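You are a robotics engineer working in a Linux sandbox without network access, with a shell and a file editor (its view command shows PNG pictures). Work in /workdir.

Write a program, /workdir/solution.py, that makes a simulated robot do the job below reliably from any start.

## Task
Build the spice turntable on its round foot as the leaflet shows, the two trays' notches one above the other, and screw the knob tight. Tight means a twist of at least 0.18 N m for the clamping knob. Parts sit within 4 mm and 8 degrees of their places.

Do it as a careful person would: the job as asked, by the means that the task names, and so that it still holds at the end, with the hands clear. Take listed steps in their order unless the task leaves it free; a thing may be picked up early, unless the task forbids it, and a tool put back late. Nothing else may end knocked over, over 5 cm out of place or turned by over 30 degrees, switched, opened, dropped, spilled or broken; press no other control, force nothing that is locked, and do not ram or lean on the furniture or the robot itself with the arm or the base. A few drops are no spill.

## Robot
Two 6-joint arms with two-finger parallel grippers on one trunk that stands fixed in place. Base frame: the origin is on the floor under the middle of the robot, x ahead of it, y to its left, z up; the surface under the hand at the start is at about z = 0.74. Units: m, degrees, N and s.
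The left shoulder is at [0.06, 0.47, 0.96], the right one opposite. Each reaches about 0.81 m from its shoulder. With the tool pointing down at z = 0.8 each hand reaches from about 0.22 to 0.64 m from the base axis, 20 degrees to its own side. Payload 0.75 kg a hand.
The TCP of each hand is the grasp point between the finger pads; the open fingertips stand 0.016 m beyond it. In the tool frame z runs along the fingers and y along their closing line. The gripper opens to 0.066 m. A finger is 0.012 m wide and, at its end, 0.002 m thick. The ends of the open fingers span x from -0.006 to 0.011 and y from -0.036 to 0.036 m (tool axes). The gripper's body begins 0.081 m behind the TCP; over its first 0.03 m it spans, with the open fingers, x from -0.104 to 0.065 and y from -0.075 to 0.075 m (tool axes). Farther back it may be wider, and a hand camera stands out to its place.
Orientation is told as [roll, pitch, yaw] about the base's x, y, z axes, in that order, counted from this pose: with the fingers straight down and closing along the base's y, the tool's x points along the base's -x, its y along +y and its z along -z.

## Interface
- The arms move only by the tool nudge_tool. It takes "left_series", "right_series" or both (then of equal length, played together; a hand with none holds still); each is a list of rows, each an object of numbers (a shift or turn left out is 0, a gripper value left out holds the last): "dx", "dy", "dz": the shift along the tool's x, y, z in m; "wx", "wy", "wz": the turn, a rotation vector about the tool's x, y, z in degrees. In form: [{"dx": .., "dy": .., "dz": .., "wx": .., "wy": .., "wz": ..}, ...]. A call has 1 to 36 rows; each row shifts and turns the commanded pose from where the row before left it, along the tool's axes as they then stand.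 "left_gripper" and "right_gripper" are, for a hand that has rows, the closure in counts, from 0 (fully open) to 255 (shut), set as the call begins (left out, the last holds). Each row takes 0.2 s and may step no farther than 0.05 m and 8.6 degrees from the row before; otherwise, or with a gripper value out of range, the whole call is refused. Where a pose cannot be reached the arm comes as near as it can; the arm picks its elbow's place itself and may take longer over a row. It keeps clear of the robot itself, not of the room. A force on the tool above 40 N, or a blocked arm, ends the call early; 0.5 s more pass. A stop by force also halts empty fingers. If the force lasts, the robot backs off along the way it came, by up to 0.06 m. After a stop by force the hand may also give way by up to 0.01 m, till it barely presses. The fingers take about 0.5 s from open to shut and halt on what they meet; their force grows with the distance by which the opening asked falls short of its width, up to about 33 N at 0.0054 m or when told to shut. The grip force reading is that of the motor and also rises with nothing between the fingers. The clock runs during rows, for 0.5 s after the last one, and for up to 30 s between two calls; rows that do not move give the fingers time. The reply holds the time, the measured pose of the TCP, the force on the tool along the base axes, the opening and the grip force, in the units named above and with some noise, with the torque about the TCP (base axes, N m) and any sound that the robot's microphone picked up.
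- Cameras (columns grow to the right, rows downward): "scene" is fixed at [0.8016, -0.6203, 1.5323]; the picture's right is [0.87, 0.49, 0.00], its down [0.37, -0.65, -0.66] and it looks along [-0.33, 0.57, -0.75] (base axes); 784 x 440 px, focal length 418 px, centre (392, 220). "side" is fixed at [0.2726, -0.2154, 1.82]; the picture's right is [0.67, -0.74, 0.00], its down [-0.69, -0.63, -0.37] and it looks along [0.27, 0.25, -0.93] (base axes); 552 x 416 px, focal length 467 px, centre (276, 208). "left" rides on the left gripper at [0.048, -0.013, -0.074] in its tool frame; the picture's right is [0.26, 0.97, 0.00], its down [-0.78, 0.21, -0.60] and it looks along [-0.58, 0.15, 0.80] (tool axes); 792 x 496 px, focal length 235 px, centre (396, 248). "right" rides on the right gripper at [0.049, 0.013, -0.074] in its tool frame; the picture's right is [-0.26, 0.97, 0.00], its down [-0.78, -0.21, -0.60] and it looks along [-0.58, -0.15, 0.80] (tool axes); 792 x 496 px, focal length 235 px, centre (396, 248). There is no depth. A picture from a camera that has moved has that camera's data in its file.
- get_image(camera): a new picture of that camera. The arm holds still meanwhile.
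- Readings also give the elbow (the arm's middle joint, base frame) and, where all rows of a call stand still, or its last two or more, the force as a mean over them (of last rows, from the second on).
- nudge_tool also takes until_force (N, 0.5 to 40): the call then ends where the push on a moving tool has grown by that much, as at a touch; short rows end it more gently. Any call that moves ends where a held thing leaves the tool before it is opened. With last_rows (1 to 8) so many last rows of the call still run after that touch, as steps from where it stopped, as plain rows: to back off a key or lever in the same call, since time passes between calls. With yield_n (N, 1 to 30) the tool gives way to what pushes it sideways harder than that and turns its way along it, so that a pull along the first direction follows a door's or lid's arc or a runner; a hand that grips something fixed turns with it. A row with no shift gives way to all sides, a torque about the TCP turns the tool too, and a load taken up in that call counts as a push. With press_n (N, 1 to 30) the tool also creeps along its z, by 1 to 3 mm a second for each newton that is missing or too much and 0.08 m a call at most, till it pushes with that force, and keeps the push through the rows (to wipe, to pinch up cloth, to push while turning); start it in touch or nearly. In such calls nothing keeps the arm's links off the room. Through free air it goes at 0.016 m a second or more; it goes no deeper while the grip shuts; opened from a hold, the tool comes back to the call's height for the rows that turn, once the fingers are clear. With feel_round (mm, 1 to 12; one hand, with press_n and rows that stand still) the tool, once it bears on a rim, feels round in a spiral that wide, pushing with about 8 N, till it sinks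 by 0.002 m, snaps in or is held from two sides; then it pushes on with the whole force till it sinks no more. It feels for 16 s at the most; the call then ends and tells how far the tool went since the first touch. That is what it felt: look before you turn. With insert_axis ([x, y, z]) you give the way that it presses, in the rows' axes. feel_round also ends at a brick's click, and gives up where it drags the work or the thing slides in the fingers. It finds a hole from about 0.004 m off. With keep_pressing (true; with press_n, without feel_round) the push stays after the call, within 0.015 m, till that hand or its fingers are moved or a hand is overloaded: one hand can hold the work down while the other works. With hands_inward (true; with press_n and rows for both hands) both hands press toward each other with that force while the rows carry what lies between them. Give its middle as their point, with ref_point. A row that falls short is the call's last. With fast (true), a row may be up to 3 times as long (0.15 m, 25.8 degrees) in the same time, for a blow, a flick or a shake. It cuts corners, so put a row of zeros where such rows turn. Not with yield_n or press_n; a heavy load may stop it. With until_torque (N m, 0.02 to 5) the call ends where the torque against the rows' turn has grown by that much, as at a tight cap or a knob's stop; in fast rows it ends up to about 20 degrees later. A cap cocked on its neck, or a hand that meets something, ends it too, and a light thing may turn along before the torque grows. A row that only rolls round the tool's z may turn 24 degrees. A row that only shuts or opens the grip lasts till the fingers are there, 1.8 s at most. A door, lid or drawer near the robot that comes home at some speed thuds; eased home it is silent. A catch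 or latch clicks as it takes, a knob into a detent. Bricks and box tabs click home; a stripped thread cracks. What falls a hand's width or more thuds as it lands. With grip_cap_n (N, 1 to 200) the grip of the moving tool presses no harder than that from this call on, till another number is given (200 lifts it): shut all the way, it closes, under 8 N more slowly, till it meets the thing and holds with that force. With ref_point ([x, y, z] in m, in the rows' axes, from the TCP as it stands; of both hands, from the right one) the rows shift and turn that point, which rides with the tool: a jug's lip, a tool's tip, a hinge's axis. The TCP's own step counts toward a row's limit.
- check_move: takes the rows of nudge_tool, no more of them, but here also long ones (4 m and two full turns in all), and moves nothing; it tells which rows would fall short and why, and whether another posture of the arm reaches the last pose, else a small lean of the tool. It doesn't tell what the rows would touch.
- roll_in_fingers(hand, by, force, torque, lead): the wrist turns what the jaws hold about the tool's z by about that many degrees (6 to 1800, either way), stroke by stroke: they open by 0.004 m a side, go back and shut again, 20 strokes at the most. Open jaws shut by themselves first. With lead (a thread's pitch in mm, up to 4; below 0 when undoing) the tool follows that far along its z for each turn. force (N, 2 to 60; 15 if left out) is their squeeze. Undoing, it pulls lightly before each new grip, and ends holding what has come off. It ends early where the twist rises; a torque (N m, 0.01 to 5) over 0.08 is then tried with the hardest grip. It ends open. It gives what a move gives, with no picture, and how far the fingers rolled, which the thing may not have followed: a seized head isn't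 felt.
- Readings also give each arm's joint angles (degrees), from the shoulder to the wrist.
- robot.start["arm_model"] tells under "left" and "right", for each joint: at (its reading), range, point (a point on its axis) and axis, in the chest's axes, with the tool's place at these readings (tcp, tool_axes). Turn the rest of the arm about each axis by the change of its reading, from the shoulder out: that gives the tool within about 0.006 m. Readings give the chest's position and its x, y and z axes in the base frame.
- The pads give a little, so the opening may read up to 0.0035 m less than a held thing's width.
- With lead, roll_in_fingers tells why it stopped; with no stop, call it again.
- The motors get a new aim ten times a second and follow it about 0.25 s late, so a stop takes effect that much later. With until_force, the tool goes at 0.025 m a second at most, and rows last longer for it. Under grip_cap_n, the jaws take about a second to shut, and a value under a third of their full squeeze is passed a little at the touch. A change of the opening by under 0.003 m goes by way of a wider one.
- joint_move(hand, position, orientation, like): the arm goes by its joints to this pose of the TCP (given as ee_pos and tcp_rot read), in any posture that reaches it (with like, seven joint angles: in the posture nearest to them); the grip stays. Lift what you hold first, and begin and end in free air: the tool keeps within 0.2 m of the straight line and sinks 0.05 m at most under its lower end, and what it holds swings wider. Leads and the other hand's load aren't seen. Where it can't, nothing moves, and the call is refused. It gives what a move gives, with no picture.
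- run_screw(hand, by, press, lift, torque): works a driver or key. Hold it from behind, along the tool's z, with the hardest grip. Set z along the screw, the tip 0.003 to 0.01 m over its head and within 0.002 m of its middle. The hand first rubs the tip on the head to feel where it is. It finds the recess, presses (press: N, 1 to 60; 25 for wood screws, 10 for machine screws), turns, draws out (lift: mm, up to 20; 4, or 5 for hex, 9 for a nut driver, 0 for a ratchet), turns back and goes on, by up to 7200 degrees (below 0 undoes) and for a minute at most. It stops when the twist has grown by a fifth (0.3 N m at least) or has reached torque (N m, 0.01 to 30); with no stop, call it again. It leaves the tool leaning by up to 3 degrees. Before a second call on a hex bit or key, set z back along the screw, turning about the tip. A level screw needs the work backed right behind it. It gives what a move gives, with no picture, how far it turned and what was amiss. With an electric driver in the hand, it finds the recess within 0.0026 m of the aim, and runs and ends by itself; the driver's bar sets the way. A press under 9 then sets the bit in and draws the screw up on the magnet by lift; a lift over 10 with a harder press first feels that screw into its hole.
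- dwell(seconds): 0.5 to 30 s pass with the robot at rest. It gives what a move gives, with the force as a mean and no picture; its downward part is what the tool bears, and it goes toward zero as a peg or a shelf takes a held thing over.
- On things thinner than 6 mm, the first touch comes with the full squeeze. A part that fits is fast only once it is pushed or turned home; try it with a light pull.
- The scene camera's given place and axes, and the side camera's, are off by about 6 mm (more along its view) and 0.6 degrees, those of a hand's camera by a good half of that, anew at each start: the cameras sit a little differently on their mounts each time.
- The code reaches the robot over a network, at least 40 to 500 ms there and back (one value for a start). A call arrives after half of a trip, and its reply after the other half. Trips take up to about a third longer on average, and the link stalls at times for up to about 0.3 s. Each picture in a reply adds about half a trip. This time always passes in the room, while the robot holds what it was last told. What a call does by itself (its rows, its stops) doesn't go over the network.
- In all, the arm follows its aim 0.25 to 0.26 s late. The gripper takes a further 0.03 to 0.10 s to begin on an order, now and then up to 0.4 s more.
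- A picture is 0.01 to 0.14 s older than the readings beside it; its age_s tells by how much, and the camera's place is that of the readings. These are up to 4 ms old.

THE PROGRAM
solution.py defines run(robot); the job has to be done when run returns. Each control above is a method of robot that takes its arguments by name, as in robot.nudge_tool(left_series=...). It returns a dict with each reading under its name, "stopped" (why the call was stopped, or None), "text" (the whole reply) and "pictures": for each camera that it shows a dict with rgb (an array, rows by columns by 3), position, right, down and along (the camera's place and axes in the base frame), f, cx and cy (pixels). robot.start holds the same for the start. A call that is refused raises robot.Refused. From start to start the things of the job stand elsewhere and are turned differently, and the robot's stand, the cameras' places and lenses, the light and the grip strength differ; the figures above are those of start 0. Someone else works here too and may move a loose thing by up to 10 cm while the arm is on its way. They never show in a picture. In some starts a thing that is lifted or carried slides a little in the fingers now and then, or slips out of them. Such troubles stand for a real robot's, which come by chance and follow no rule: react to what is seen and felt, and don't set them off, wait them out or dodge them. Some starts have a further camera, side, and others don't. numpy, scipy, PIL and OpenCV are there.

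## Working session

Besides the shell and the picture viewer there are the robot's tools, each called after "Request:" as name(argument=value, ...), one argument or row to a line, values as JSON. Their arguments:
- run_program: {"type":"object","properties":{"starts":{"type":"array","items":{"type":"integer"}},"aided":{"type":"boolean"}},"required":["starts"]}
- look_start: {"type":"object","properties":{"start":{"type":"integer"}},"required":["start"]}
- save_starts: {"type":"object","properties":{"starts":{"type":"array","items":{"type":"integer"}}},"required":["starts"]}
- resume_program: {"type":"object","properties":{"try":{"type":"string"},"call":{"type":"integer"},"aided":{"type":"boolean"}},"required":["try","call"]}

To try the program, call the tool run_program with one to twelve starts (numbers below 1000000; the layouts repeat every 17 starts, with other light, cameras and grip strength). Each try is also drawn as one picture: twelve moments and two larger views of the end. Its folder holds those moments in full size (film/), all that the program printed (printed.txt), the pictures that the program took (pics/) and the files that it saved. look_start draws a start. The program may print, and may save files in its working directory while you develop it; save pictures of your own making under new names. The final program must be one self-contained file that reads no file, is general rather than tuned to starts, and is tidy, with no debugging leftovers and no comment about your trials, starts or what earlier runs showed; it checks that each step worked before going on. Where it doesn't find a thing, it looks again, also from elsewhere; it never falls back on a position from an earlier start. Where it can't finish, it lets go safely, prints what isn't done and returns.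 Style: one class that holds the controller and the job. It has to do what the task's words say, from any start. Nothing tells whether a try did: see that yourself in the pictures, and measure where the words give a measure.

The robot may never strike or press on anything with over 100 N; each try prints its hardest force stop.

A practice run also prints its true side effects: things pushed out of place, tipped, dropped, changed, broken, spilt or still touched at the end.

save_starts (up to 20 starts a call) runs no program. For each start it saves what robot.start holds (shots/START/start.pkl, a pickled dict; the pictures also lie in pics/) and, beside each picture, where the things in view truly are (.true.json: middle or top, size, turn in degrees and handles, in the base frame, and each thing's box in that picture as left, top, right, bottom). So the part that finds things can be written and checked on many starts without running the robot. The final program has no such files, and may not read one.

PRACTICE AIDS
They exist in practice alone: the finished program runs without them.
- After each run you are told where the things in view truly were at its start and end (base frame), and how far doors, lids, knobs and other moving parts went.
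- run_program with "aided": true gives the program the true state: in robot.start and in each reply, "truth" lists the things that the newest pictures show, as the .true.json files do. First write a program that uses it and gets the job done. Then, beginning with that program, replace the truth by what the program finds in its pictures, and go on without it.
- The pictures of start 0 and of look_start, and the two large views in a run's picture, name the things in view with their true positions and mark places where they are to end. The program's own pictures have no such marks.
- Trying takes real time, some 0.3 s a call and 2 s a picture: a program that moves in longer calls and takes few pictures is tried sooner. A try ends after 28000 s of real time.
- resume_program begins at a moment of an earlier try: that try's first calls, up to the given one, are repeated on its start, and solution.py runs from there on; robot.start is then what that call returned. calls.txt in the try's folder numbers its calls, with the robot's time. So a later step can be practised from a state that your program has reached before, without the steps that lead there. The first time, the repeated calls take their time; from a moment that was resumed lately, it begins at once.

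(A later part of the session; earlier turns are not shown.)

```bash
cd /workdir && cat src/30_image.py src/35_tables.py
```

```text
# ---------------------------------------------------------------- edges in pictures

def project(view, points):
    """Pixels and depths of points."""
    local = (points - view.pose[:3, 3]) @ view.pose[:3, :3]
    return local[..., :2] / np.maximum(local[..., 2:], MM) * view.focal + view.centre, local[..., 2]


def in_picture(view, pixels, depth):
    rows, columns = view.image.shape[:2]
    across, down = pixels[..., 0], pixels[..., 1]
    return (depth > 4 * MM) & (across > 3) & (across < columns - 4) & (down > 3) & (down < rows - 4)


def sample(image, pixels):
    """The image's values at an array of pixels with three axes."""
    return cv2.remap(image, pixels.astype(np.float32), None, cv2.INTER_LINEAR, borderMode=cv2.BORDER_REPLICATE)


def hidden(eye, points, blockers):
    """Which points lie behind one of the blockers (shape, pose), seen from the eye."""
    result = np.zeros(len(points), bool)
    far, rays = norm(points - eye, axis=1), unit(points - eye)
    for shape, pose in blockers:
        middle = carry(pose, shape.middle) - eye
        miss = norm(rays * np.clip(rays @ middle, 0, far)[:, None] - middle, axis=1)
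        near = np.flatnonzero(~result & (miss < shape.radius))
        if len(near):
            back = inverse(pose)
            own_eye, own = carry(back, eye), carry(back, points[near])
            front = shape.normals @ own_eye > shape.levels
            corners = shape.faces[front] - own_eye
            walls = unit(np.cross(corners, np.roll(corners, -1, 1))).astype(np.float32)
            hit = own @ shape.normals[front].T < shape.levels[front] - 0.3 * MM
            for k in range(4):
                hit &= (own - own_eye).astype(np.float32) @ walls[:, k].T <= 1e-7
            result[near] = hit.any(1)
    return result


def behind_balls(eye, points, balls):
    rays, offsets = unit(points - eye), balls[:, :3] - eye
    along = np.clip(rays @ offsets.T, 0, None)
    hit = np.sum(offsets ** 2, 1) - along ** 2 < balls[:, 3] ** 2
    return (hit & (along < norm(points - eye, axis=1)[:, None])).any(1)


def showing_edges(shape, eye):
    """The edges that can show to an eye in the shape's axes, and which of all lie on its rim."""
    facing = np.einsum("ijk,ik->ij", shape.sides, unit(eye - shape.start))
    rim = (facing[:, 0] > 0) != (facing[:, 1] > 0)
    return np.flatnonzero(rim | shape.mark | (shape.sharp & (facing.min(1) > 0.08))), rim


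def outline(view, shape, pose, blockers, most=420):
    """Points spread along the visible edges of a shape, with the edges' normals in the picture."""
    eye = view.pose[:3, 3]
    edges, rim = showing_edges(shape, carry(inverse(pose), eye))
    first = project(view, carry(pose, shape.start[edges]))
    last = project(view, carry(pose, shape.start[edges] + shape.step[edges]))
    shown = (in_picture(view, *first) | in_picture(view, *last)) & (np.minimum(first[1], last[1]) > 4 * MM)
    edges, runs = edges[shown], (last[0] - first[0])[shown]
    lengths = norm(runs, axis=1)
    gap, ends = max(2.5, lengths.sum() / most), np.cumsum(lengths)
    marks = np.arange(gap / 2, lengths.sum() - 1e-6, gap)
    which = np.searchsorted(ends, marks)
    part = 1 - (ends[which] - marks) / lengths[which]
    local = shape.start[edges[which]] + part[:, None] * shape.step[edges[which]]
    points = carry(pose, local)
    keep = in_picture(view, *project(view, points)) & ~behind_balls(eye, points, view.balls)
    keep[keep] = ~hidden(eye, points[keep], blockers)
    which = which[keep]
    return Record(local=local[keep], normal=unit(runs[which])[:, ::-1] * (1, -1), rim=rim[edges[which]], gap=gap)


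def seek_edges(view, pixels, normals, spread):
    """How far along each normal the likeliest edge lies, and how clear it is (0 to 1)."""
    steps = np.arange(-int(2.5 * spread + 3), int(2.5 * spread + 3) + 1)
    lines = pixels[:, None] + steps[:, None] * normals[:, None]
    aside = 1.2 * normals[:, None, ::-1] * (1, -1)
    left, middle, right = (sample(view.image, lines + k * aside) for k in (-1, 0, 1))
    profile = (left + middle + right) / 3
    slope = np.sqrt(np.mean((profile[:, 2:] - profile[:, :-2]) ** 2, 2))
    askew = np.sqrt(np.mean((right - left) ** 2, 2))[:, 2:-2]
    before, here, after, steps = slope[:, :-2], slope[:, 1:-1], slope[:, 2:], steps[2:-2]
    clear = here / (2.5 + 0.035 * profile[:, 2:-2].mean(2))
    peaks = (here >= before) & (here > after) & (clear > 0.7) & (askew < here)
    score = peaks * np.sqrt(np.minimum(clear, 8)) * np.exp(-0.5 * (steps / spread) ** 2)
    best = np.arange(len(pixels)), score.argmax(1)
    curve = np.minimum(before[best] - 2 * here[best] + after[best], -1e-6)
    offsets = steps[best[1]] + np.clip(0.5 * (before[best] - after[best]) / curve, -0.5, 0.5)
    return offsets, np.clip(clear[best] / 2, 0, 1) * peaks[best]


def edge_field(view, scale):
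    """Where the picture, shrunk by a scale, has edges: their normals with the angle doubled."""
    if scale not in view.fields:
        image = cv2.resize(view.image, None, fx=1 / scale, fy=1 / scale, interpolation=cv2.INTER_AREA)
        across, down = cv2.Sobel(image, -1, 1, 0) / 4, cv2.Sobel(image, -1, 0, 1) / 4
        xx, yy, xy = (across * across).mean(2), (down * down).mean(2), (across * down).mean(2)
        field = np.dstack([xx - yy, 2 * xy]) / (xx + yy + (5 + 0.07 * image.mean(2)) ** 2)[..., None]
        view.fields[scale] = cv2.GaussianBlur(field, (0, 0), 1.2)
    return view.fields[scale]


def doubled(normals):
    return np.stack([normals[..., 0] ** 2 - normals[..., 1] ** 2, 2 * normals[..., 0] * normals[..., 1]], -1)


def pixel_slopes(view, points):
    """Pixels and depths of points, and how the pixels follow a small twist of the points."""
    pixels, depth = project(view, points)
    axes = view.pose[:3, :3].T
    slopes = (view.focal * axes[:2] - (pixels - view.centre)[..., None] * axes[2]) / depth[:, None, None]
    return pixels, depth, np.concatenate([slopes, np.cross(points[:, None], slopes)], 2)


# ---------------------------------------------------------------- ways to hold the parts

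HAND_WOBBLE = doubt(0.5, 0.5, 0.12, 0.15)
GRIP_PLAY = np.array([1 * MM, 0.4 * MM, 1 * MM, 1.2 * DEG, 2.5 * DEG, 1.5 * DEG])
GOOD_MATCH, FAIR_MATCH = 0.58, 0.45
PINCH = np.array([3 * MM, 0, 11 * MM])
POINTING_DOWN = turn(Y, np.pi)

# Width between the fingers and heights of the grip (mm), its headings and best lean (degrees),
# how often the part repeats round its axis, and whether it may go in upside down.
PARTS = {
    "foot": Record(width=58, heights=[31], headings=range(0, 360, 15), lean=20, repeats=24, flips=False),
    "bearing": Record(width=44, heights=[13], headings=range(0, 360, 15), lean=15, repeats=24, flips=True),
    "pole": Record(width=16, heights=[165, 140, 195, 110], headings=range(0, 360, 10), lean=35, repeats=4, flips=False),
    "support": Record(width=48, heights=[20], headings=range(5, 360, 10), lean=30, repeats=4, flips=False),
    "tray": Record(width=34, heights=[14, 19], headings=range(0, 360, 5), lean=30, repeats=1, flips=False),
    "divider": Record(width=5, heights=[22], headings=(0, 180), lean=25, repeats=2, flips=True),
    "tube": Record(width=29, heights=[48, 32], headings=range(5, 360, 10), lean=30, repeats=4, flips=True),
    "collar": Record(width=32, heights=[10], headings=range(5, 360, 10), lean=25, repeats=4, flips=True),
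    "knob": Record(width=41, heights=[13], headings=range(0, 360, 15), lean=0, repeats=24, flips=False),
}


def alike(kind):
    """The poses, in a part's own axes, in which it looks and fits the same."""
    part = PARTS[kind]
    poses = turn(Z, np.arange(part.repeats) * 2 * np.pi / part.repeats)
    return np.r_[poses, poses @ shift(shape_of(kind).height * Z) @ turn(X, np.pi)] if part.flips else poses


@lru_cache(None)
def grasps_of(kind, side):
    """The tool's poses on a part, before and after shutting, that touch it with the pads alone, and their costs."""
    part, shape = PARTS[kind], shape_of(kind)
    leans = [*range(-60, -20, 15), -20, -10, *range(0, 81, 5)]
    rank, heading, lean = np.array(list(product(range(len(part.heights)), part.headings, leans))).T
    poses = (shift(np.outer(np.take(part.heights, rank), Z * MM)) @ turn(Z, heading * DEG) @ turn(Y, -lean * DEG)
             @ POINTING_DOWN @ shift(-PINCH))
    costs = 0.3 * rank + np.minimum(((lean - part.lean) / 22) ** 2, 1 + np.abs(lean - part.lean) / 30)
    # The square pole turns its flats to the fingers as they shut.
    skew = wrap(heading, 90) * (kind == "pole")
    holds, costs, fits = turn(Z, -skew * DEG) @ poses, costs + np.abs(skew) / 15, np.abs(skew) < 35
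    for extra, back, least in ((0, 0, -0.6), (5, 0, 1), (5, 12, 1), (5, 25, 1)):
        balls = hand_balls(side, part.width + extra)
        points = carry(holds @ shift(-back * MM * Z), balls[:, :3])
        gaps = distance(shape, points.reshape(-1, 3)).reshape(len(poses), -1) - balls[:, 3]
        fits &= gaps.min(1) > least * MM
    ways = alike(kind)[::part.repeats, None]
    return np.concatenate(ways @ poses[fits]), np.concatenate(ways @ holds[fits]), np.tile(costs[fits], len(ways))
```

```bash
cd /workdir && cat src/40_filter.py src/45_look.py
```

```text
class TurntableBuilder:
    """The controller and the job."""

    def __init__(self, robot):
        self.robot = robot
        self.random = np.random.default_rng(0)
        self.nodes, self.things, self.arms, self.cameras = [], [], [], {}
        self.errors, self.covariance = np.zeros((0, 4, 4)), np.zeros((0, 0))
        for name, side in (("left", 1), ("right", -1)):
            self.arms.append(self.add_arm(name, side))
        for name, picture in robot.start["pictures"].items():
            if name not in self.cameras:
                self.cameras[name] = self.add_node(None, self.camera_pose(picture), doubt(5, 11, 0.5, 0.5), arm=None)
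        self.add_thing("stand", shift(0.833 * Z), doubt(2, 2, 0.1, 0.1))

    # ------------------------------------------------------------ the filter

    def add_node(self, parent, step, deviations, **more):
        """A pose in the filter: its parent's pose, then a known step, then an estimated error."""
        node = Record(slot=len(self.nodes), parent=parent, step=step, **more)
        self.nodes.append(node)
        self.errors = np.concatenate([self.errors, [np.eye(4)]])
        self.covariance = np.pad(self.covariance, (0, 6))
        self.loosen(node, deviations)
        return node

    def add_arm(self, name, side):
        start = self.robot.start
        arm = Record(name=name, side=side, links=[], held=None, joints=None, bias=np.zeros(6),
                     shoulder=shift((0.06, 0.47 * side, 0.96)))
        arm.base = self.add_node(None, arm.shoulder, doubt(3, 3, 0.1, 0.1))
        for axis in JOINT_AXES:
            deviations = doubt(0.4, 0.4, 0.05, 0.05) + np.r_[0, 0, 0, axis] * (2.5 if axis[0] else 1.0) * DEG
            arm.links.append(self.add_node((arm.links or [arm.base])[-1], np.eye(4), deviations))
        arm.hand = self.add_node(arm.links[-1], FLANGE, HAND_WOBBLE)
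        arm.pinch = self.add_node(arm.hand, shift(PINCH), np.zeros(6))
        arm.fingers = [self.add_node(arm.hand, np.eye(4), np.zeros(6), kind=kind, shape=shape_of(kind))
                       for kind in ("near finger", "far finger")]
        self.read_arm(arm, start)
        self.resume(arm)
        picture = start["pictures"].get(name) or self.robot.get_image(camera=name)["pictures"][name]
        mount = inverse(arm.shoulder @ tool_pose(arm.joints)) @ self.camera_pose(picture)
        self.cameras[name] = self.add_node(arm.hand, mount, doubt(2.5, 3.5, 0.3, 0.3), arm=arm)
        return arm

    def add_thing(self, kind, pose, deviations):
        thing = self.add_node(None, pose, deviations, kind=kind, shape=shape_of(kind), known=True, built=False, misses=0)
        self.things.append(thing)
        return thing

    def pose(self, node):
        return np.eye(4) if node is None else self.pose(node.parent) @ node.step @ self.errors[node.slot]

    @staticmethod
    def span(node):
        return slice(6 * node.slot, 6 * node.slot + 6)

    def loosen(self, node, deviations):
        self.covariance[self.span(node), self.span(node)] += np.diag(np.square(deviations))

    def fade(self, node, keep, deviations):
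        """Keeps only a share of what is known about a node's error."""
        self.errors[node.slot] = from_twist(keep * to_twist(self.errors[node.slot]))
        self.covariance[self.span(node)] *= keep
        self.covariance[:, self.span(node)] *= keep
        self.loosen(node, deviations * np.sqrt(1 - keep ** 2))

    def assume(self, thing, parent, pose, deviations):
        """Takes a thing to be at a pose, riding on a parent from now on."""
        thing.parent, thing.step, thing.known, thing.misses = parent, inverse(self.pose(parent)) @ pose, True, 0
        self.fade(thing, 0, deviations)

    def motion(self, node):
        """How a node moves, as a twist about the base's origin, with each error in the filter."""
        result = np.zeros((6, len(self.covariance)))
        while node is not None:
            pose, block = self.pose(node), result[:, self.span(node)]
            block[:3, :3] = block[3:, 3:] = pose[:3, :3]
            block[:3, 3:] = np.cross(pose[:3, 3], pose[:3, :3].T).T
            node = node.parent
        return result

    def read_arm(self, arm, reply):
        reading = shift(reply[arm.name + "_ee_pos"])
        reading[:3, :3] = Rotation.from_euler("xyz", reply[arm.name + "_tcp_rot"], degrees=True).as_matrix() * (-1, 1, -1)
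        self.set_reading(arm, reading)
        arm.width, arm.force = reply[arm.name + "_width"], np.array(reply[arm.name + "_force"])
        for finger, sign in zip(arm.fingers, (-1, 1)):
            finger.step = shift(sign * arm.width / 2 * Y)

    def set_reading(self, arm, reading):
        joints = joints_for(inverse(arm.shoulder) @ reading)
        if arm.joints is not None:
            self.fade(arm.hand, np.exp(-0.02 - np.abs(joints - arm.joints).max() / 0.6), HAND_WOBBLE)
        arm.joints = joints
        for link, step in zip(arm.links, joint_steps(joints)):
            link.step = step

    # ------------------------------------------------------------ seeing

    @staticmethod
    def camera_pose(picture):
        pose = shift(picture["position"])
        pose[:3, :3] = Rotation.from_matrix(np.c_[picture["right"], picture["down"], picture["along"]]).as_matrix()
        return pose

    def take_view(self, name, picture=None):
        picture = picture or self.robot.get_image(camera=name)["pictures"][name]
        camera = self.cameras[name]
        if camera.arm:
            self.set_reading(camera.arm, self.camera_pose(picture) @ inverse(camera.step))
        view = Record(name=name, camera=camera, focal=picture["f"], fields={},
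                      centre=np.array([picture["cx"], picture["cy"]]) - 0.5,
                      image=cv2.GaussianBlur(np.asarray(picture["rgb"], np.float32), (0, 0), 0.6))
        balls = np.concatenate([self.arm_balls(arm, arm.joints[None], arm.width)[0]
                                for arm in self.arms if arm is not camera.arm])
        view.balls = balls[balls[:, 3] > 0]
        self.aim_views([view])
        return view

    def aim_views(self, views):
        """Brings views up to date with the filter; one that has lost its camera stays as it was."""
        for view in views:
            if view.camera:
                view.pose = self.pose(view.camera)
                view.fingers = [(finger.shape, self.pose(finger)) for arm in self.arms for finger in arm.fingers]

    def trace(self, things, views):
        """The outlines of things in the views that show them."""
        blockers = [(thing.shape, self.pose(thing)) for thing in self.things if thing.known]
        traces = []
        for view, thing in product(views, things):
            trace = outline(view, thing.shape, self.pose(thing), view.fingers + blockers)
            trace.view, trace.thing = view, thing
            if len(trace.local) >= 12:
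                traces.append(trace)
        return traces

    def match(self, traces):
        """The share of the outlines that lies on edges of the pictures."""
        found = total = 1e-9
        for trace in traces:
            pixels, depth = project(trace.view, carry(self.pose(trace.thing), trace.local))
            offsets, clear = seek_edges(trace.view, pixels, trace.normal, 1.2)
            weights = np.where(trace.rim, 1.0, 0.5)
            slack = np.minimum(0.8 + 0.25 * MM * trace.view.focal / depth, 2)
            found += np.sum(weights * np.minimum(1.5 * clear, 1) * (np.abs(offsets) < slack))
            total += weights.sum()
        return found / (total + 4)

    def sweep(self, traces, size):
        """A coarse search, through all that the filter allows, for where the outlines meet edges."""
        probes = []
        for trace in traces:
            some = slice(None, None, len(trace.local) // 100 + 1)
            pixels, _, slopes = pixel_slopes(trace.view, carry(self.pose(trace.thing), trace.local[some]))
            probes.append((trace.view, pixels, slopes @ trace.lever, doubled(trace.normal[some])))
        blur = max(np.median(norm(slopes, axis=(1, 2))) for _, _, slopes, _ in probes)
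        if blur < 2.5:
            return np.zeros(size)
        tries = self.random.normal(size=(int(np.clip(100 * blur, 400, 2500)), size))
        for scale in [s for s in (16, 16, 8, 8, 8, 4, 4, 4) if s < blur / 2] + [2, 2, 2, 1, 1]:
            score = -0.15 * np.sum(tries ** 2, 1)
            for view, pixels, slopes, normals in probes:
                moved = pixels + (tries @ slopes.reshape(-1, size).T).reshape(len(tries), -1, 2)
                score += np.sum(sample(edge_field(view, scale), (moved + 0.5) / scale - 0.5) * normals, (1, 2))
            best = tries[np.argsort(-score)[:20]]
            scatter = self.random.normal(size=(400, 20)) @ (best - best.mean(0)) / 6
            tries = np.r_[best, best[self.random.integers(0, 20, 400)] + scatter]
        return best[0]

    def fit(self, things, views, need=0.5):
        """Fits things to views and returns the match (None if out of sight). The filter takes in a good fit."""
        traces = self.trace(things, views)
        if not traces:
            return None
        motions = {(id(t.view), t.thing.slot): self.motion(t.thing) - self.motion(t.view.camera) for t in traces}
        stacked = np.concatenate(list(motions.values()))
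        sizes, ways = np.linalg.eigh(stacked @ self.covariance @ stacked.T)
        gain = self.covariance @ stacked.T @ ways[:, sizes > 1e-13] / np.sqrt(sizes[sizes > 1e-13])
        before, size = self.errors, gain.shape[1]

        def apply(change):
            self.errors = before @ from_twist((gain @ change).reshape(-1, 6))
            self.aim_views(views)

        def with_levers(found):
            found = [t for t in found if (id(t.view), t.thing.slot) in motions]
            for t in found:
                t.lever = motions[id(t.view), t.thing.slot] @ gain
            return found

        change = self.sweep(with_levers(traces), size)
        for spread, anew in ((3, change.any()), (2.5, False), (2, False), (1.5, True), (1.2, False), (1.2, False)):
            apply(change)
            traces = with_levers(self.trace(things, views)) if anew else traces
            information, pull = np.eye(size), -change
            for trace in traces:
                pixels, depth, slopes = pixel_slopes(trace.view, carry(self.pose(trace.thing), trace.local))
                slopes = np.einsum("ij,ijk->ik", trace.normal, slopes) @ trace.lever
                offsets, clear = seek_edges(trace.view, pixels, trace.normal, spread)
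                noise = 0.3 ** 2 + (0.12 * MM * trace.view.focal / depth) ** 2
                weights = clear / (1 + offsets ** 2 / (0.3 * spread ** 2 + 3 * noise)) ** 2
                weights *= min(1, 30 / max(weights.sum(), 1)) / noise
                information += slopes.T @ (slopes * weights[:, None])
                pull = pull + slopes.T @ (weights * offsets)
            change = change + np.linalg.solve(information, pull)
        apply(change)
        quality = self.match(traces) if change @ change < 30 + size else 0.0
        if quality >= need:
            self.covariance -= gain @ (np.eye(size) - np.linalg.inv(information)) @ gain.T
        else:
            apply(np.zeros(size))
        return quality

    def find_mount(self, arm, view):
        """Finds how a hand's camera sits from the fingers in its picture."""
        camera, deviations = self.cameras[arm.name], doubt(2.4, 2.6, 0.3, 0.3)
        for need, ahead in product((0.62, 0.55, 0.5), (0, 4, -4, 8, -8, 12, -12, 16, -16)):
            self.fade(camera, 0, deviations)
            self.errors[camera.slot] = shift(ahead * MM * Z)
            self.aim_views([view])
            if self.fit(arm.fingers, [view], need) >= need:
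                self.loosen(camera, doubt(0.3, 0.3, 0.2, 0.2))
                self.fit(arm.fingers, [view], need)
                return True
        self.fade(camera, 0, deviations)
        return False

    def follow(self, thing, views):
        """Fits a thing where it is thought to be, else a little aside. Returns the match."""
        quality = self.fit([thing], views, GOOD_MATCH)
        if quality is not None and quality < GOOD_MATCH:
            covariance, need = self.covariance.copy(), max(GOOD_MATCH, quality + 0.15)
            if any(thing is arm.held for arm in self.arms):
                self.loosen(thing.parent, 3 * GRIP_PLAY)
            else:
                self.loosen(thing, doubt(3, 0.3, 0.3, 3))
            looser = self.fit([thing], views, need) or 0
            if looser >= need:
                return looser
            self.covariance = covariance
            if quality >= FAIR_MATCH:
                return self.fit([thing], views, FAIR_MATCH)
        return quality

    def take_in(self, view):
        """Fits all known things in a view, the plainest first, and notes how well each one showed."""
        traces = self.trace([thing for thing in self.things if thing.known and thing.kind != "stand"], [view])
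        view.matches = {}
        for trace in traces:
            spread = np.sqrt(np.trace(self.covariance[self.span(trace.thing), self.span(trace.thing)][:3, :3]))
            trace.rank = len(trace.local) * trace.gap / (1 + spread / (2 * MM))
        for trace in sorted(traces, key=lambda t: -t.rank):
            view.matches[trace.thing.slot] = self.follow(trace.thing, [view]) or 0
        return view

    def look(self, name):
        for arm in self.arms:
            if arm.held:
                self.loosen(arm.pinch, 0.3 * GRIP_PLAY)
        return self.take_in(self.take_view(name))

    def sees(self, arm, thing):
        return self.look(arm.name).matches.get(thing.slot, 0) >= FAIR_MATCH
```

```bash
cd /workdir && cat src/50_motion.py src/60_handling.py
```

```text
    # ------------------------------------------------------------ reaching and keeping clear

    def links_at(self, arm, joints):
        """The true poses of the arm's links at joint readings, with the tool's as the last."""
        links = self.pose(arm.base) @ chain(joint_steps(joints) @ self.errors[[link.slot for link in arm.links]])
        links[..., 5, :, :] = links[..., 5, :, :] @ FLANGE @ self.errors[arm.hand.slot]
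        return links

    def tool_at(self, arm, joints):
        return self.links_at(arm, joints)[..., 5, :, :]

    def solve(self, arm, poses):
        """The joint readings at which the tool is truly at the poses."""
        back = inverse(arm.shoulder)
        joints = wanted = joints_for(back @ poses)
        for _ in range(3):
            joints = joints + wrap(wanted - joints_for(back @ self.tool_at(arm, joints)))
        return joints

    def arm_balls(self, arm, postures, opening, load=None):
        """For each posture, balls that cover the arm and the points of its load."""
        links = self.links_at(arm, postures)
        own = hand_balls(arm.side, round(opening / MM))
        if load is not None:
            own = np.r_[own, np.c_[load, np.zeros(len(load))]]
        centres = np.concatenate([carry(links[:, 5], own[:, :3]),
                                  carry(links[:, 2], np.linspace(0, FOREARM, 9)[:, None] * X)], 1)
        radii = np.broadcast_to(np.r_[own[:, 3], [0.04] * 9], centres.shape[:2])
        return np.dstack([centres, radii])

    def gaps(self, balls, ignore=(), table=True):
        """How far each ball is from the table and the things on it, counted up to 5 cm."""
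        flat = balls.reshape(-1, 4)
        result = np.minimum(flat[:, 2] - flat[:, 3] - TABLE, 0.05) if table else np.full(len(flat), 0.05)
        for thing in self.things:
            if thing.known and thing not in ignore:
                points = carry(inverse(self.pose(thing)), flat[:, :3])
                reach = flat[:, 3] + 0.05
                near = np.flatnonzero((points[:, 2] < thing.shape.height + reach)
                                      & (np.hypot(points[:, 0], points[:, 1]) < thing.shape.radius + reach))
                if len(near):
                    result[near] = np.minimum(result[near], distance(thing.shape, points[near]) - flat[near, 3])
        return result.reshape(balls.shape[:-1])

    def other(self, arm):
        return self.arms[arm is self.arms[0]]

    def in_hand(self, arm):
        return inverse(self.pose(arm.hand)) @ self.pose(arm.held)

    def clearance(self, arm, postures):
        """For each posture, how near the arm and its load come to anything else."""
        load = carry(self.in_hand(arm), arm.held.shape.points) if arm.held else None
        balls, other = self.arm_balls(arm, postures, arm.width, load), self.other(arm)
        result = self.gaps(balls, [arm.held]).min(1)
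        theirs = self.arm_balls(other, other.joints[None], other.width)[0]
        fingers = np.c_[carry(self.pose(other.hand), np.outer([0, -0.045], Z)), other.width / 2 + np.array([0.015, 0.035])]
        for ball in np.r_[theirs[theirs[:, 3] > 0], fingers]:
            result = np.minimum(result, (norm(balls[..., :3] - ball[:3], axis=2) - balls[..., 3] - ball[3]).min(1))
        return result

    def route(self, arm, goal, margin=0.025):
        """A way through postures to the goal that keeps a margin, except next to its two ends."""
        ends = np.array([arm.joints, goal])
        tools, rooms = self.tool_at(arm, ends), self.clearance(arm, ends)
        stations = [self.tool_at(arm, ends.mean(0)), *tools]
        vias = [shift(up * Z + back * unit((arm.shoulder - tool)[:3, 3] * (1, 1, 0))) @ tool @ shift(-out * Z)
                for tool, up, (back, out) in product(stations, (0, 0.04, 0.09, 0.15, 0.22, 0.3),
                                                     ((0, 0), (0.07, 0), (0.16, 0), (0.28, 0), (0, 0.06)))]
        vias = self.solve(arm, np.array(vias))
        postures = np.r_[ends, vias[np.isfinite(strain(vias))]]
        lengths = norm((postures[:, None] - postures) * (0.5, 0.5, 0.35, 0.15, 0.2, 0.08), axis=2) + 0.03
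        checked = set()
        while True:
            _, previous = dijkstra(lengths, indices=1, return_predecessors=True)
            if previous[0] < 0:
                return None
            way = [0]
            while way[-1] != 1:
                way.append(previous[way[-1]])
            for leg in set(zip(way, way[1:])) - checked:
                path = np.linspace(*postures[list(leg)], int(lengths[leg] / 0.015))
                away = norm(self.tool_at(arm, path)[:, None, :3, 3] - tools[:, :3, 3], axis=2)
                tight = self.clearance(arm, path) < np.minimum((rooms - 3 * MM + 0.2 * away).min(1), margin)
                checked.add(leg)
                if tight.any():
                    lengths[leg] = lengths[leg[::-1]] = np.inf
                    for end in (0, -1):
                        if tight[end]:
                            lengths[leg[end]] = lengths[:, leg[end]] = np.inf
                    break
            else:
                return postures[way]

    # ------------------------------------------------------------ moving

    def call(self, control, **arguments):
        reply = getattr(self.robot, control)(**arguments)
        for arm in self.arms:
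            self.read_arm(arm, reply)
        return reply

    def drive(self, arm, path, free=True, rest=0, **options):
        """Runs through postures, a row each, with the command leading by the joints' friction and sag.

        In free air, what is left of the error teaches the bias. Returns whether all rows ran.
        """
        commands = []
        for last, joints in zip([arm.joints, *path], path):
            arm.drag = np.clip(arm.drag + (joints - last) / (0.06 * DEG), -1, 1)
            commands.append(joints + JOINT_FRICTION * arm.drag)
        poses = np.r_[[arm.command], self.command_for(arm, np.array(commands))]
        twists = to_twist(inverse(poses[:-1]) @ poses[1:]) / (1, 1, 1, DEG, DEG, DEG)
        rows = [dict(zip(("dx", "dy", "dz", "wx", "wy", "wz"), twist.tolist())) for twist in twists] + [{}] * rest
        for first in range(0, len(rows), 36):
            reply = self.call("nudge_tool", **{arm.name + "_series": rows[first:first + 36]}, **options)
            if reply["stopped"]:
                self.resume(arm)
                return False
        arm.command = poses[-1]
        if free:
            wanted, reached = tool_pose(np.array([path[-1], arm.joints]))
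            error = np.r_[(wanted - reached)[:3, 3], to_twist(wanted @ inverse(reached))[3:]]
            most, scatter = doubt(15, 15, 2, 2), doubt(1, 1, 0.3, 0.3)
            arm.bias = arm.bias + 0.8 * np.clip(error, -most, most) - 0.4 * np.clip(error, -scatter, scatter)
        return True

    @staticmethod
    def command_for(arm, joints):
        pose = tool_pose(joints - sag(joints))
        pose[..., :3, :3] = turn(arm.bias[3:])[:3, :3] @ pose[..., :3, :3]
        return shift(arm.bias[:3]) @ pose

    def resume(self, arm):
        """Takes up the command again after the robot has ended or made a move by itself."""
        arm.drag = np.zeros(6)
        arm.command = self.command_for(arm, arm.joints)

    def travel(self, arm, goal):
        """Goes to a posture by a clear way, easing in and out."""
        way = self.route(arm, goal)
        way = self.route(arm, goal, 0.012) if way is None else way
        if way is None:
            raise RuntimeError(f"the {arm.name} arm has no clear way")
        path = np.concatenate([np.linspace(a, b, 30) for a, b in zip(way, way[1:])])
        poses = tool_pose(path)
        steps = to_twist(inverse(poses[:-1]) @ poses[1:])
        effort = np.r_[0, np.cumsum(np.maximum(norm(steps[:, :3], axis=1) / 0.03, norm(steps[:, 3:], axis=1) / (6 * DEG)))]
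        count = int(effort[-1]) + 4
        pace = np.minimum(np.minimum(np.arange(count) + 0.7, count - 0.5 - np.arange(count)), 3)
        marks = np.cumsum(pace) / pace.sum() * effort[-1]
        return self.drive(arm, np.stack([np.interp(marks, effort, joint) for joint in path.T], 1))

    def glide(self, arm, pose, step=0.012, **options):
        """Goes straight to a pose, by about so long a step a row."""
        twist = to_twist(inverse(self.pose(arm.hand)) @ pose)
        count = int(max(norm(twist[:3]) / step, norm(twist[3:]) / (4 * DEG))) + 2
        path = self.solve(arm, between(self.pose(arm.hand), pose, count))
        path = path[1:] + arm.joints - path[0]
        if np.any((path < JOINT_LOW - 5 * DEG) | (path > JOINT_HIGH + 5 * DEG)):
            raise RuntimeError(f"the {arm.name} arm does not reach")
        return self.drive(arm, path, **options)

    def settle(self, arm, pose, point=np.zeros(3), within=0.7 * MM, tries=6):
        """Corrects the tool till a point that rides on it is where the pose puts it."""
        for _ in range(tries):
            off = inverse(pose) @ self.pose(arm.hand)
            miss = (carry(self.pose(arm.hand), point) - carry(pose, point)) * (1, 1, 0.5)
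            if norm(miss) < within and norm(to_twist(off)[3:]) < 1.2 * DEG:
                return True
            self.glide(arm, pose)
        return False

    def grip(self, arm, opening):
        counts = int(np.clip(round(255 * (1 - opening / OPEN)), 0, 255))
        self.call("nudge_tool", **{arm.name + "_series": [{}], arm.name + "_gripper": counts})

    # ------------------------------------------------------------ planning a transfer

    def room(self, arm, poses, opening, thing):
        """How near the empty hand, at each of the poses, comes to anything but the thing."""
        postures = self.solve(arm, poses.reshape(-1, 4, 4))
        return self.gaps(self.arm_balls(arm, postures, opening), [thing]).min(1).reshape(poses.shape[:-2])

    def plan_transfer(self, thing, goals, goal_costs=0.0, entry=0.0, drop=0.0, arms=None):
        """The easiest arm, grasp and goal for setting a thing down from an entry height, or None.

        The thing may be let go above its goal by up to the drop, where it slides the rest of the way.
        """
        best, goal_costs = None, np.broadcast_to(goal_costs, len(goals))
        opening = min(PARTS[thing.kind].width * MM + 0.009, OPEN)
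        heights = np.unique(np.r_[np.arange(0, drop + MM, 0.01), np.linspace(drop, entry + 0.015, 3)])
        backs = shift(np.outer([0, -0.015, -0.04], Z))[:, None]
        for arm in arms or self.arms:
            grasps, holds, costs = grasps_of(thing.kind, arm.side)
            costs = costs + strain(self.solve(arm, self.pose(thing) @ grasps @ backs)).mean(0)
            grasps, holds, costs = (column[np.isfinite(costs)] for column in (grasps, holds, costs))
            if not len(grasps):
                continue
            costs = costs + self.crowding(self.room(arm, self.pose(thing) @ grasps @ backs, opening, thing).min(0))
            totals = costs[:, None] + goal_costs
            tools = goals @ holds[:, None]
            ideal = strain(joints_for(inverse(arm.shoulder) @ shift(np.outer(heights[[0, -1]], Z))[:, None, None] @ tools))
            order = np.argsort(totals + ideal.mean(0), axis=None)[:np.isfinite(totals + ideal.mean(0)).sum()]
            for first in range(0, min(len(order), 1200), 40):
                grasp, goal = np.unravel_index(order[first:first + 40], totals.shape)
                if best and totals[grasp[0], goal[0]] + ideal[:, grasp[0], goal[0]].mean() > best.cost:
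                    break
                way = shift(np.outer(heights, Z))[:, None] @ tools[grasp, goal]
                rooms = np.minimum.accumulate(self.room(arm, way, opening, thing)[::-1])[::-1]
                letting_go = heights <= drop + MM
                rooms = np.minimum(rooms[letting_go], self.room(arm, way[letting_go] @ backs[1], opening, thing))
                cost = (totals[grasp, goal] + strain(self.solve(arm, way)).max(0)
                        + self.crowding(rooms) + heights[letting_go, None] / 0.025)
                level, k = np.unravel_index(cost.argmin(), cost.shape)
                if cost[level, k] < (best.cost if best else np.inf):
                    best = Record(cost=cost[level, k], arm=arm, thing=thing, grasp=grasps[grasp[k]],
                                  hold=holds[grasp[k]], goal=goals[goal[k]], entry=entry, drop=heights[level])
        return best

    @staticmethod
    def crowding(rooms):
        return np.where(rooms > 1.2 * MM, 1.5 * np.exp(-np.abs(rooms) / (4 * MM)), np.inf)

    # ------------------------------------------------------------ taking up and setting down

    def best_opening(self, arm, tool, thing):
        """The opening that leaves the fingers most room round a thing."""
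        openings = np.minimum(PARTS[thing.kind].width * MM + np.array([0.022, 0.016, 0.012, 0.009, 0.006]), OPEN)
        postures = self.solve(arm, tool @ shift(np.outer([0, -0.015], Z)))
        rooms = [self.gaps(self.arm_balls(arm, postures, opening)).min() for opening in openings]
        return openings[np.argmax(np.minimum(rooms, 6 * MM) + 0.03 * openings)]

    def pick(self, plan):
        """Takes a thing up and sees how it sits in the fingers."""
        arm, thing = plan.arm, plan.thing
        opening = self.best_opening(arm, self.pose(thing) @ plan.grasp, thing)
        self.grip(arm, max(opening, 0.045))
        self.travel(arm, self.posture_near(arm, self.pose(thing) @ plan.grasp @ shift(-0.04 * Z)))
        for back in (0.03, 0):
            if not self.sees(arm, thing):
                raise RuntimeError(f"the {thing.kind} is not where it was")
            if not back and opening < 0.045:
                self.grip(arm, opening)
            self.settle(arm, self.pose(thing) @ plan.grasp @ shift(-0.03 * Z), PINCH, 1.5 * MM, 3)
        self.settle(arm, self.pose(thing) @ plan.grasp, PINCH, 0.9 * MM, 4)
        self.grip(arm, 0)
        if abs(arm.width - PARTS[thing.kind].width * MM + 1.2 * MM) > 2.8 * MM:
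            self.grip(arm, opening)
            raise RuntimeError(f"the fingers missed the {thing.kind}")
        arm.held = thing
        self.fade(arm.pinch, 0, GRIP_PLAY)
        self.assume(thing, arm.pinch, self.pose(thing) @ plan.grasp @ inverse(plan.hold), doubt(0.3, 0.1, 0.1, 0.1))
        self.look(arm.name)
        self.glide(arm, shift(0.03 * Z) @ self.pose(arm.hand), 0.008)
        self.loosen(arm.pinch, GRIP_PLAY)
        if not self.sees(arm, thing):
            raise RuntimeError(f"the {thing.kind} is not seen in the hand")

    def posture_near(self, arm, tool):
        """A posture a little above and behind a pose, as far off as the arm reaches well."""
        inward = unit((arm.shoulder - tool)[:3, 3] * (1, 1, 0))
        poses = np.array([shift(up * Z + back * inward) @ tool for up, back in ((0.03, 0.01), (0.02, 0.025), (0.01, 0.01), (0, 0))])
        postures = self.solve(arm, poses)
        return postures[np.argmin(strain(postures) + 0.5 * np.arange(4) + 4 * self.crowding(self.clearance(arm, postures) / 2))]

    def tool_for(self, arm, pose):
        """Where the tool has to be for its load to be at a pose."""
        return pose @ inverse(self.in_hand(arm))

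    def line_up(self, arm, anchor, seat, height, within):
        """Brings the load's lower end to a height over its seat on the anchor, by sight."""
        for _ in range(5):
            self.look(arm.name)
            tool = self.tool_for(arm, shift(height * Z) @ self.pose(anchor) @ seat)
            lowest = arm.held.shape.height * Z * (tilt_of(self.pose(arm.held)) > np.pi / 2)
            point = carry(self.in_hand(arm), lowest)
            if self.settle(arm, tool, point, 1.3 * within, 1):
                return
            self.settle(arm, tool, point, within)

    def let_go(self, arm, anchor, pose, deviations):
        thing = arm.held
        self.grip(arm, self.best_opening(arm, self.pose(arm.hand), thing))
        arm.held = None
        self.assume(thing, anchor, pose, deviations)
        self.glide(arm, self.pose(arm.hand) @ shift(-0.035 * Z))

    def set_down(self, plan):
        arm, thing = plan.arm, plan.thing
        self.travel(arm, self.posture_near(arm, self.tool_for(arm, shift(0.015 * Z) @ plan.goal)))
        self.line_up(arm, None, plan.goal, 0.01, 3 * MM)
        self.glide(arm, self.tool_for(arm, shift(-2 * MM * Z) @ plan.goal), 3 * MM, free=False)
        pose = upright(self.pose(thing))
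        pose[2, 3] = plan.goal[2, 3]
        self.let_go(arm, None, pose, doubt(3, 0.2, 0.1, 3))
        self.look(arm.name)
```

```bash
cd /workdir && cat dev/harness.py dev/kit.py dev/job1.py solution.py build.sh o
```

```text
from kit import *
import traceback
U=doubt(1,1,1,1)
class Counter:
    def __init__(s,r): s.r=r; s.start=r.start; s.Refused=r.Refused; s.n=0; s.t=0; s.f=open('calls.pkl','wb'); s.truth=r.start.get('truth')
    def __getattr__(s,k):
        def f(**a):
            s.n+=1; r=getattr(s.r,k)(**a); s.t=r.get('t',s.t); s.truth=r.get('truth') or s.truth
            pickle.dump((s.n,k,a,{**r,'pictures':{c:{**p,'rgb':None} for c,p in (r.get('pictures') or {}).items()}}),s.f); s.f.flush()
            if k!='get_image':
                ex=[l for l in r['text'].split('\n') if not l.startswith(('left_','right_','t:','chest','stop')) and 'joints allow' not in l]
                if ex or r['stopped']: print('   !!',s.n,k,r['stopped'],ex)
            return r
        return f
class Dev(TurntableBuilder):
    def say(s,*a): print(f'[{s.robot.n} {s.robot.t:.0f}s]',*a); sys.stdout.flush()
    def take_in(s,v):
        super().take_in(v); a=v.camera.arm
        s.say('look',v.name,' '.join(f"{s.nodes[k].kind[:4]}{'*' if a and a.held is s.nodes[k] else '+' if s.nodes[k].built else ''}{int(q*100)}" for k,q in v.matches.items()),
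              np.round(to_twist(s.errors[a.pinch.slot])/U,1) if a and a.held else '')
        cv2.imwrite(f'o{s.robot.n:04d}.jpg',picture(s,v)); return v
    def drive(s,arm,path,**k):
        want=s.tool_at(arm,path[-1]); p0=s.pose(arm.hand); ok=super().drive(arm,path,**k); M=s.pose(arm.hand)
        s.say(' ',arm.name[0],len(path),'by',np.round((want-p0)[:3,3]*1e3,1),'err',np.round((M-want)[:3,3]*1e3,1),round(norm(to_twist(inverse(want)@M)[3:])/DEG,1),'F',arm.force,'w',round(arm.width*1e3,1)); return ok
    def plan_transfer(s,thing,*a,**k):
        t=time.time(); p=super().plan_transfer(thing,*a,**k)
        s.say('plan',thing.kind,p and (p.arm.name,round(float(p.cost),1),'lean',round(float(np.arctan2(-p.grasp[2,0],-p.grasp[2,2])/DEG)),'drop',float(p.drop)),f'{time.time()-t:.1f}s'); return p
    def checkpoint(s,name):
        s.say('=== checkpoint',name); pickle.dump({k:v for k,v in s.__dict__.items() if k not in('robot','views')},open(f'ck{s.robot.n}.pkl','wb'))
def main(robot,job,resume=None,cls=Dev):
    out=sys.stdout; sys.stdout=open('out.txt','w'); t=time.time()
    try:
        if resume:
            b=cls.__new__(cls); b.__dict__.update(pickle.load(open(resume,'rb'))); b.robot=Counter(robot)
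        else: b=cls(Counter(robot))
        job(b)
    except Exception: traceback.print_exc(file=sys.stdout)
    print('real',round(time.time()-t),'cpu',round(time.process_time())); sys.stdout.flush(); sys.stdout=out
def seed(b):
    from_truth(b,b.robot.start['truth'],doubt(1,.2,.1,.5)); pics=b.robot.start['pictures']
    rb=[t for t in b.things if t.kind=='right board'][0]
    b.add_thing('leaflet',shift(b.pose(rb)[:3,3]+(.183,.284,.0056))@turn(Y,-60*DEG),doubt(3,3,.3,.3))
    for arm in b.arms: print(b.find_mount(arm,b.take_view(arm.name,pics[arm.name])))
    for n,p in pics.items(): b.take_in(b.take_view(n,p))
def get(b,k): return [t for t in b.things if t.kind==k and not t.built][0]
def park(b,arm): b.travel(arm,b.solve(arm,shift((.33,.36*arm.side,.98))@turn(Z,-35*DEG*arm.side)@turn(Y,-10*DEG)@POINTING_DOWN))
def tr(b,*names): 
    b.robot.get_image(camera='scene'); print('TRUTH',[(t['name'].split()[-1],t['centre'],t['yaw'],t['tilt']) for t in b.robot.truth if t['name'].split()[-1] in names])
import sys,pickle,time,os,json
sys.path.insert(0,'/workdir/dev'); sys.path.insert(0,'/workdir')
from core import *
from mont import mont
np.set_printoptions(suppress=True,linewidth=200,precision=2)
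def start_of(s): return Record(start=pickle.load(open(f'/workdir/shots/{s}/start.pkl','rb')))
def kind_of(t):
    k=t['name'].split()[-1]
    return ('left board' if t['centre'][1]>0 else 'right board') if k=='board' else k
def true_pose(t): return shift([*t['centre'][:2],t['foot_top_z'][0]])@turn(Z,t['yaw']*DEG)
def from_truth(b,tr,sig=doubt(.5,.3,.1,.4)):
    for t in tr:
        if kind_of(t) in DRAWINGS and not t['tilt']: b.add_thing(kind_of(t),true_pose(t),sig)
def picture(b,view,things=None,k=1,balls=None,crop=None):
    im=cv2.resize(np.ascontiguousarray(view.image[...,::-1]),None,fx=k,fy=k,interpolation=cv2.INTER_CUBIC); im=(255*(np.clip(im,0,255)/255.)**.75).astype(np.uint8)
    known=[t for t in b.things if t.known]; bl=[(t.shape,b.pose(t)) for t in known]+view.fingers
    for sh,po in (bl if things is None else [(t.shape,b.pose(t)) for t in things]):
        o=outline(view,sh,po,bl,most=3000)
        for u in (project(view,carry(po,o.local))[0]+.5)*k-.5: cv2.circle(im,(int(round(u[0])),int(round(u[1]))),0 if k<3 else 1,(0,255,0),-1)
    if balls is not None:
        uv,z=project(view,balls[:,:3])
        for u,d,r in zip((uv+.5)*k,z,balls[:,3]):
            if d>.02: cv2.circle(im,(int(u[0]),int(u[1])),int(r*view.focal/d*k),(0,200,255),1)
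    if crop is not None:
        u=(project(view,np.array(crop[0]))[0]+.5)*k; im=cv2.getRectSubPix(im,(crop[1],crop[2]),(float(round(u[0]))+.5,float(round(u[1]))+.5))
    return np.ascontiguousarray(im[::-1,::-1]) if view.name in('left','right') else im
import sys;sys.path.insert(0,'/workdir/dev')
from harness import *
def job(b):
    seed(b)
    for arm in b.arms: park(b,arm); b.look(arm.name)
    foot=get(b,'foot')
    p=b.plan_transfer(foot,shift((.31,-.015,.74))@alike('foot')); b.pick(p); b.set_down(p); foot.built=True
    b.checkpoint('foot'); last=p.arm
    t=get(b,'bearing'); p=b.plan_transfer(t,b.pose(foot)@shift(.040*Z)@alike('bearing'),entry=.006); a=p.arm
    if a is not last: park(b,last)
    seat=inverse(b.pose(foot))@p.goal; b.pick(p)
    b.travel(a,b.posture_near(a,b.tool_for(a,shift(.02*Z)@p.goal)))
    b.line_up(a,foot,seat,.010,.5*MM); b.checkpoint('over')
    for h in (.003,-.002,-.01):
        b.glide(a,b.tool_for(a,shift(h*Z)@b.pose(foot)@seat),2*MM,free=False); b.loosen(foot,doubt(1,0,0,0)); b.look(a.name); print(to_twist(inverse(b.pose(foot)@seat)@b.pose(t))/U)
    b.glide(a,b.pose(a.hand),free=False)
    b.let_go(a,foot,b.pose(t),doubt(1,2,2,1)); t.built=True; b.look(a.name); print(to_twist(inverse(b.pose(foot)@seat)@b.pose(t))/U); tr(b,'foot','bearing'); b.checkpoint('bearing')
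def run(robot): main(robot,job)
import sys;sys.path.insert(0,'/workdir/dev')
from harness import *
def job(b):
    a=b.arms[0]; P=b.pose(a.hand); print(P[:3,3],a.joints/DEG)
    for k in range(1,17):
        goal=shift((-.015*k,-.002*k,0))@P; goal[:3,:3]=turn(Z,-1.2*k*DEG)[:3,:3]@P[:3,:3]
        q=b.solve(a,goal); C=shift(.02*Z)@b.command_for(a,q)
        W=between(a.command,C,5); tw=to_twist(inverse(W[:-1])@W[1:])/(1,1,1,DEG,DEG,DEG)
        r=b.call('nudge_tool',left_series=[dict(zip(("dx","dy","dz","wx","wy","wz"),t.tolist())) for t in tw]); a.command=C
        if r['stopped']: a.command=tool_pose(a.joints)
        e=(goal-b.pose(a.hand))[:3,3]
        L=b.links_at(a,a.joints); L[5]=L[5]@inverse(FLANGE); ax=np.einsum('ijk,ik->ij',L[:,:3,:3],JOINT_AXES); tau=np.sum(ax*(np.cross(b.pose(a.hand)[:3,3]-L[:,:3,3],a.force)+r['left_torque']),1)
        print(k,np.round(e*1e3),'lead',np.round((C-tool_pose(a.joints))[:3,3]*1e3),np.round((joints_for(C)-a.joints)/DEG,1),'F',a.force,'tau',np.round(tau,1))
        a.bias[:2]+=.4*e[:2]
    tr(b,'foot')
def run(robot): main(robot,job)
#!/bin/bash
cd /workdir; cat src/*.py > dev/core.py
#!/bin/bash
d=$(ls -d /workdir/runs/*${1}* | tail -1); sed 's/  */ /g; s/\[ /[/g; s/ \]/]/g' $d/out.txt | cut -c1-${W:-260}
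```

```bash
cd /workdir; ls runs; ls runs/013_start4 | head -40; cat dev/mont.py; cat tools_truth.py
```

```text
002_start0
003_start0
004_start0
005_start0
005_start11
005_start2
006_start11
006_start19
006_start2
007_start0
007_start8
008_start0
009_start0
010_start0
011_start0
012_start0
013_start4
014_start4
calls.pkl
calls.txt
ck46.pkl
film
film.png
o0000.jpg
o0002.jpg
o0004.jpg
o0007.jpg
o0011.jpg
o0014.jpg
o0016.jpg
o0018.jpg
o0026.jpg
o0034.jpg
o0042.jpg
o0046.jpg
o0049.jpg
out.txt
pics
printed.txt
solution.py
import cv2,numpy as np,pickle,sys
def mont(ims,n,cols=2):
    ims=list(ims)
    while len(ims)%cols: ims.append(np.zeros_like(ims[0]))
    cv2.imwrite(n,np.vstack([np.hstack(ims[k:k+cols]) for k in range(0,len(ims),cols)]))
import json,glob,pickle
def truth(s):
    out=[]
    for f in sorted(glob.glob(f'/workdir/shots/{s}/pics/*.true.json')):
        for t in json.load(open(f))['things']:
            if not any(o['name']==t['name'] and o['centre']==t['centre'] for o in out): out.append(t)
    return out
if __name__=='__main__':
  for s in range(20):
    st=pickle.load(open(f'shots/{s}/start.pkl','rb'))
    print('==',s,list(st['pictures']),[st['pictures'][c]['rgb'].shape[:2] for c in st['pictures']],[st['pictures'][c]['f'] for c in st['pictures']],st['pictures']['scene']['position'],st['chest position'],st['arm_model']['left']['point'][1],st['left_ee_pos'],st['right_ee_pos'])
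    print('; '.join(f"{t['name'].split()[-1]} {t['centre']} {t['yaw']:.0f}"+(f" T{t['tilt']}" if t['tilt'] else '') for t in sorted(truth(s),key=lambda t:t['name'])))
```

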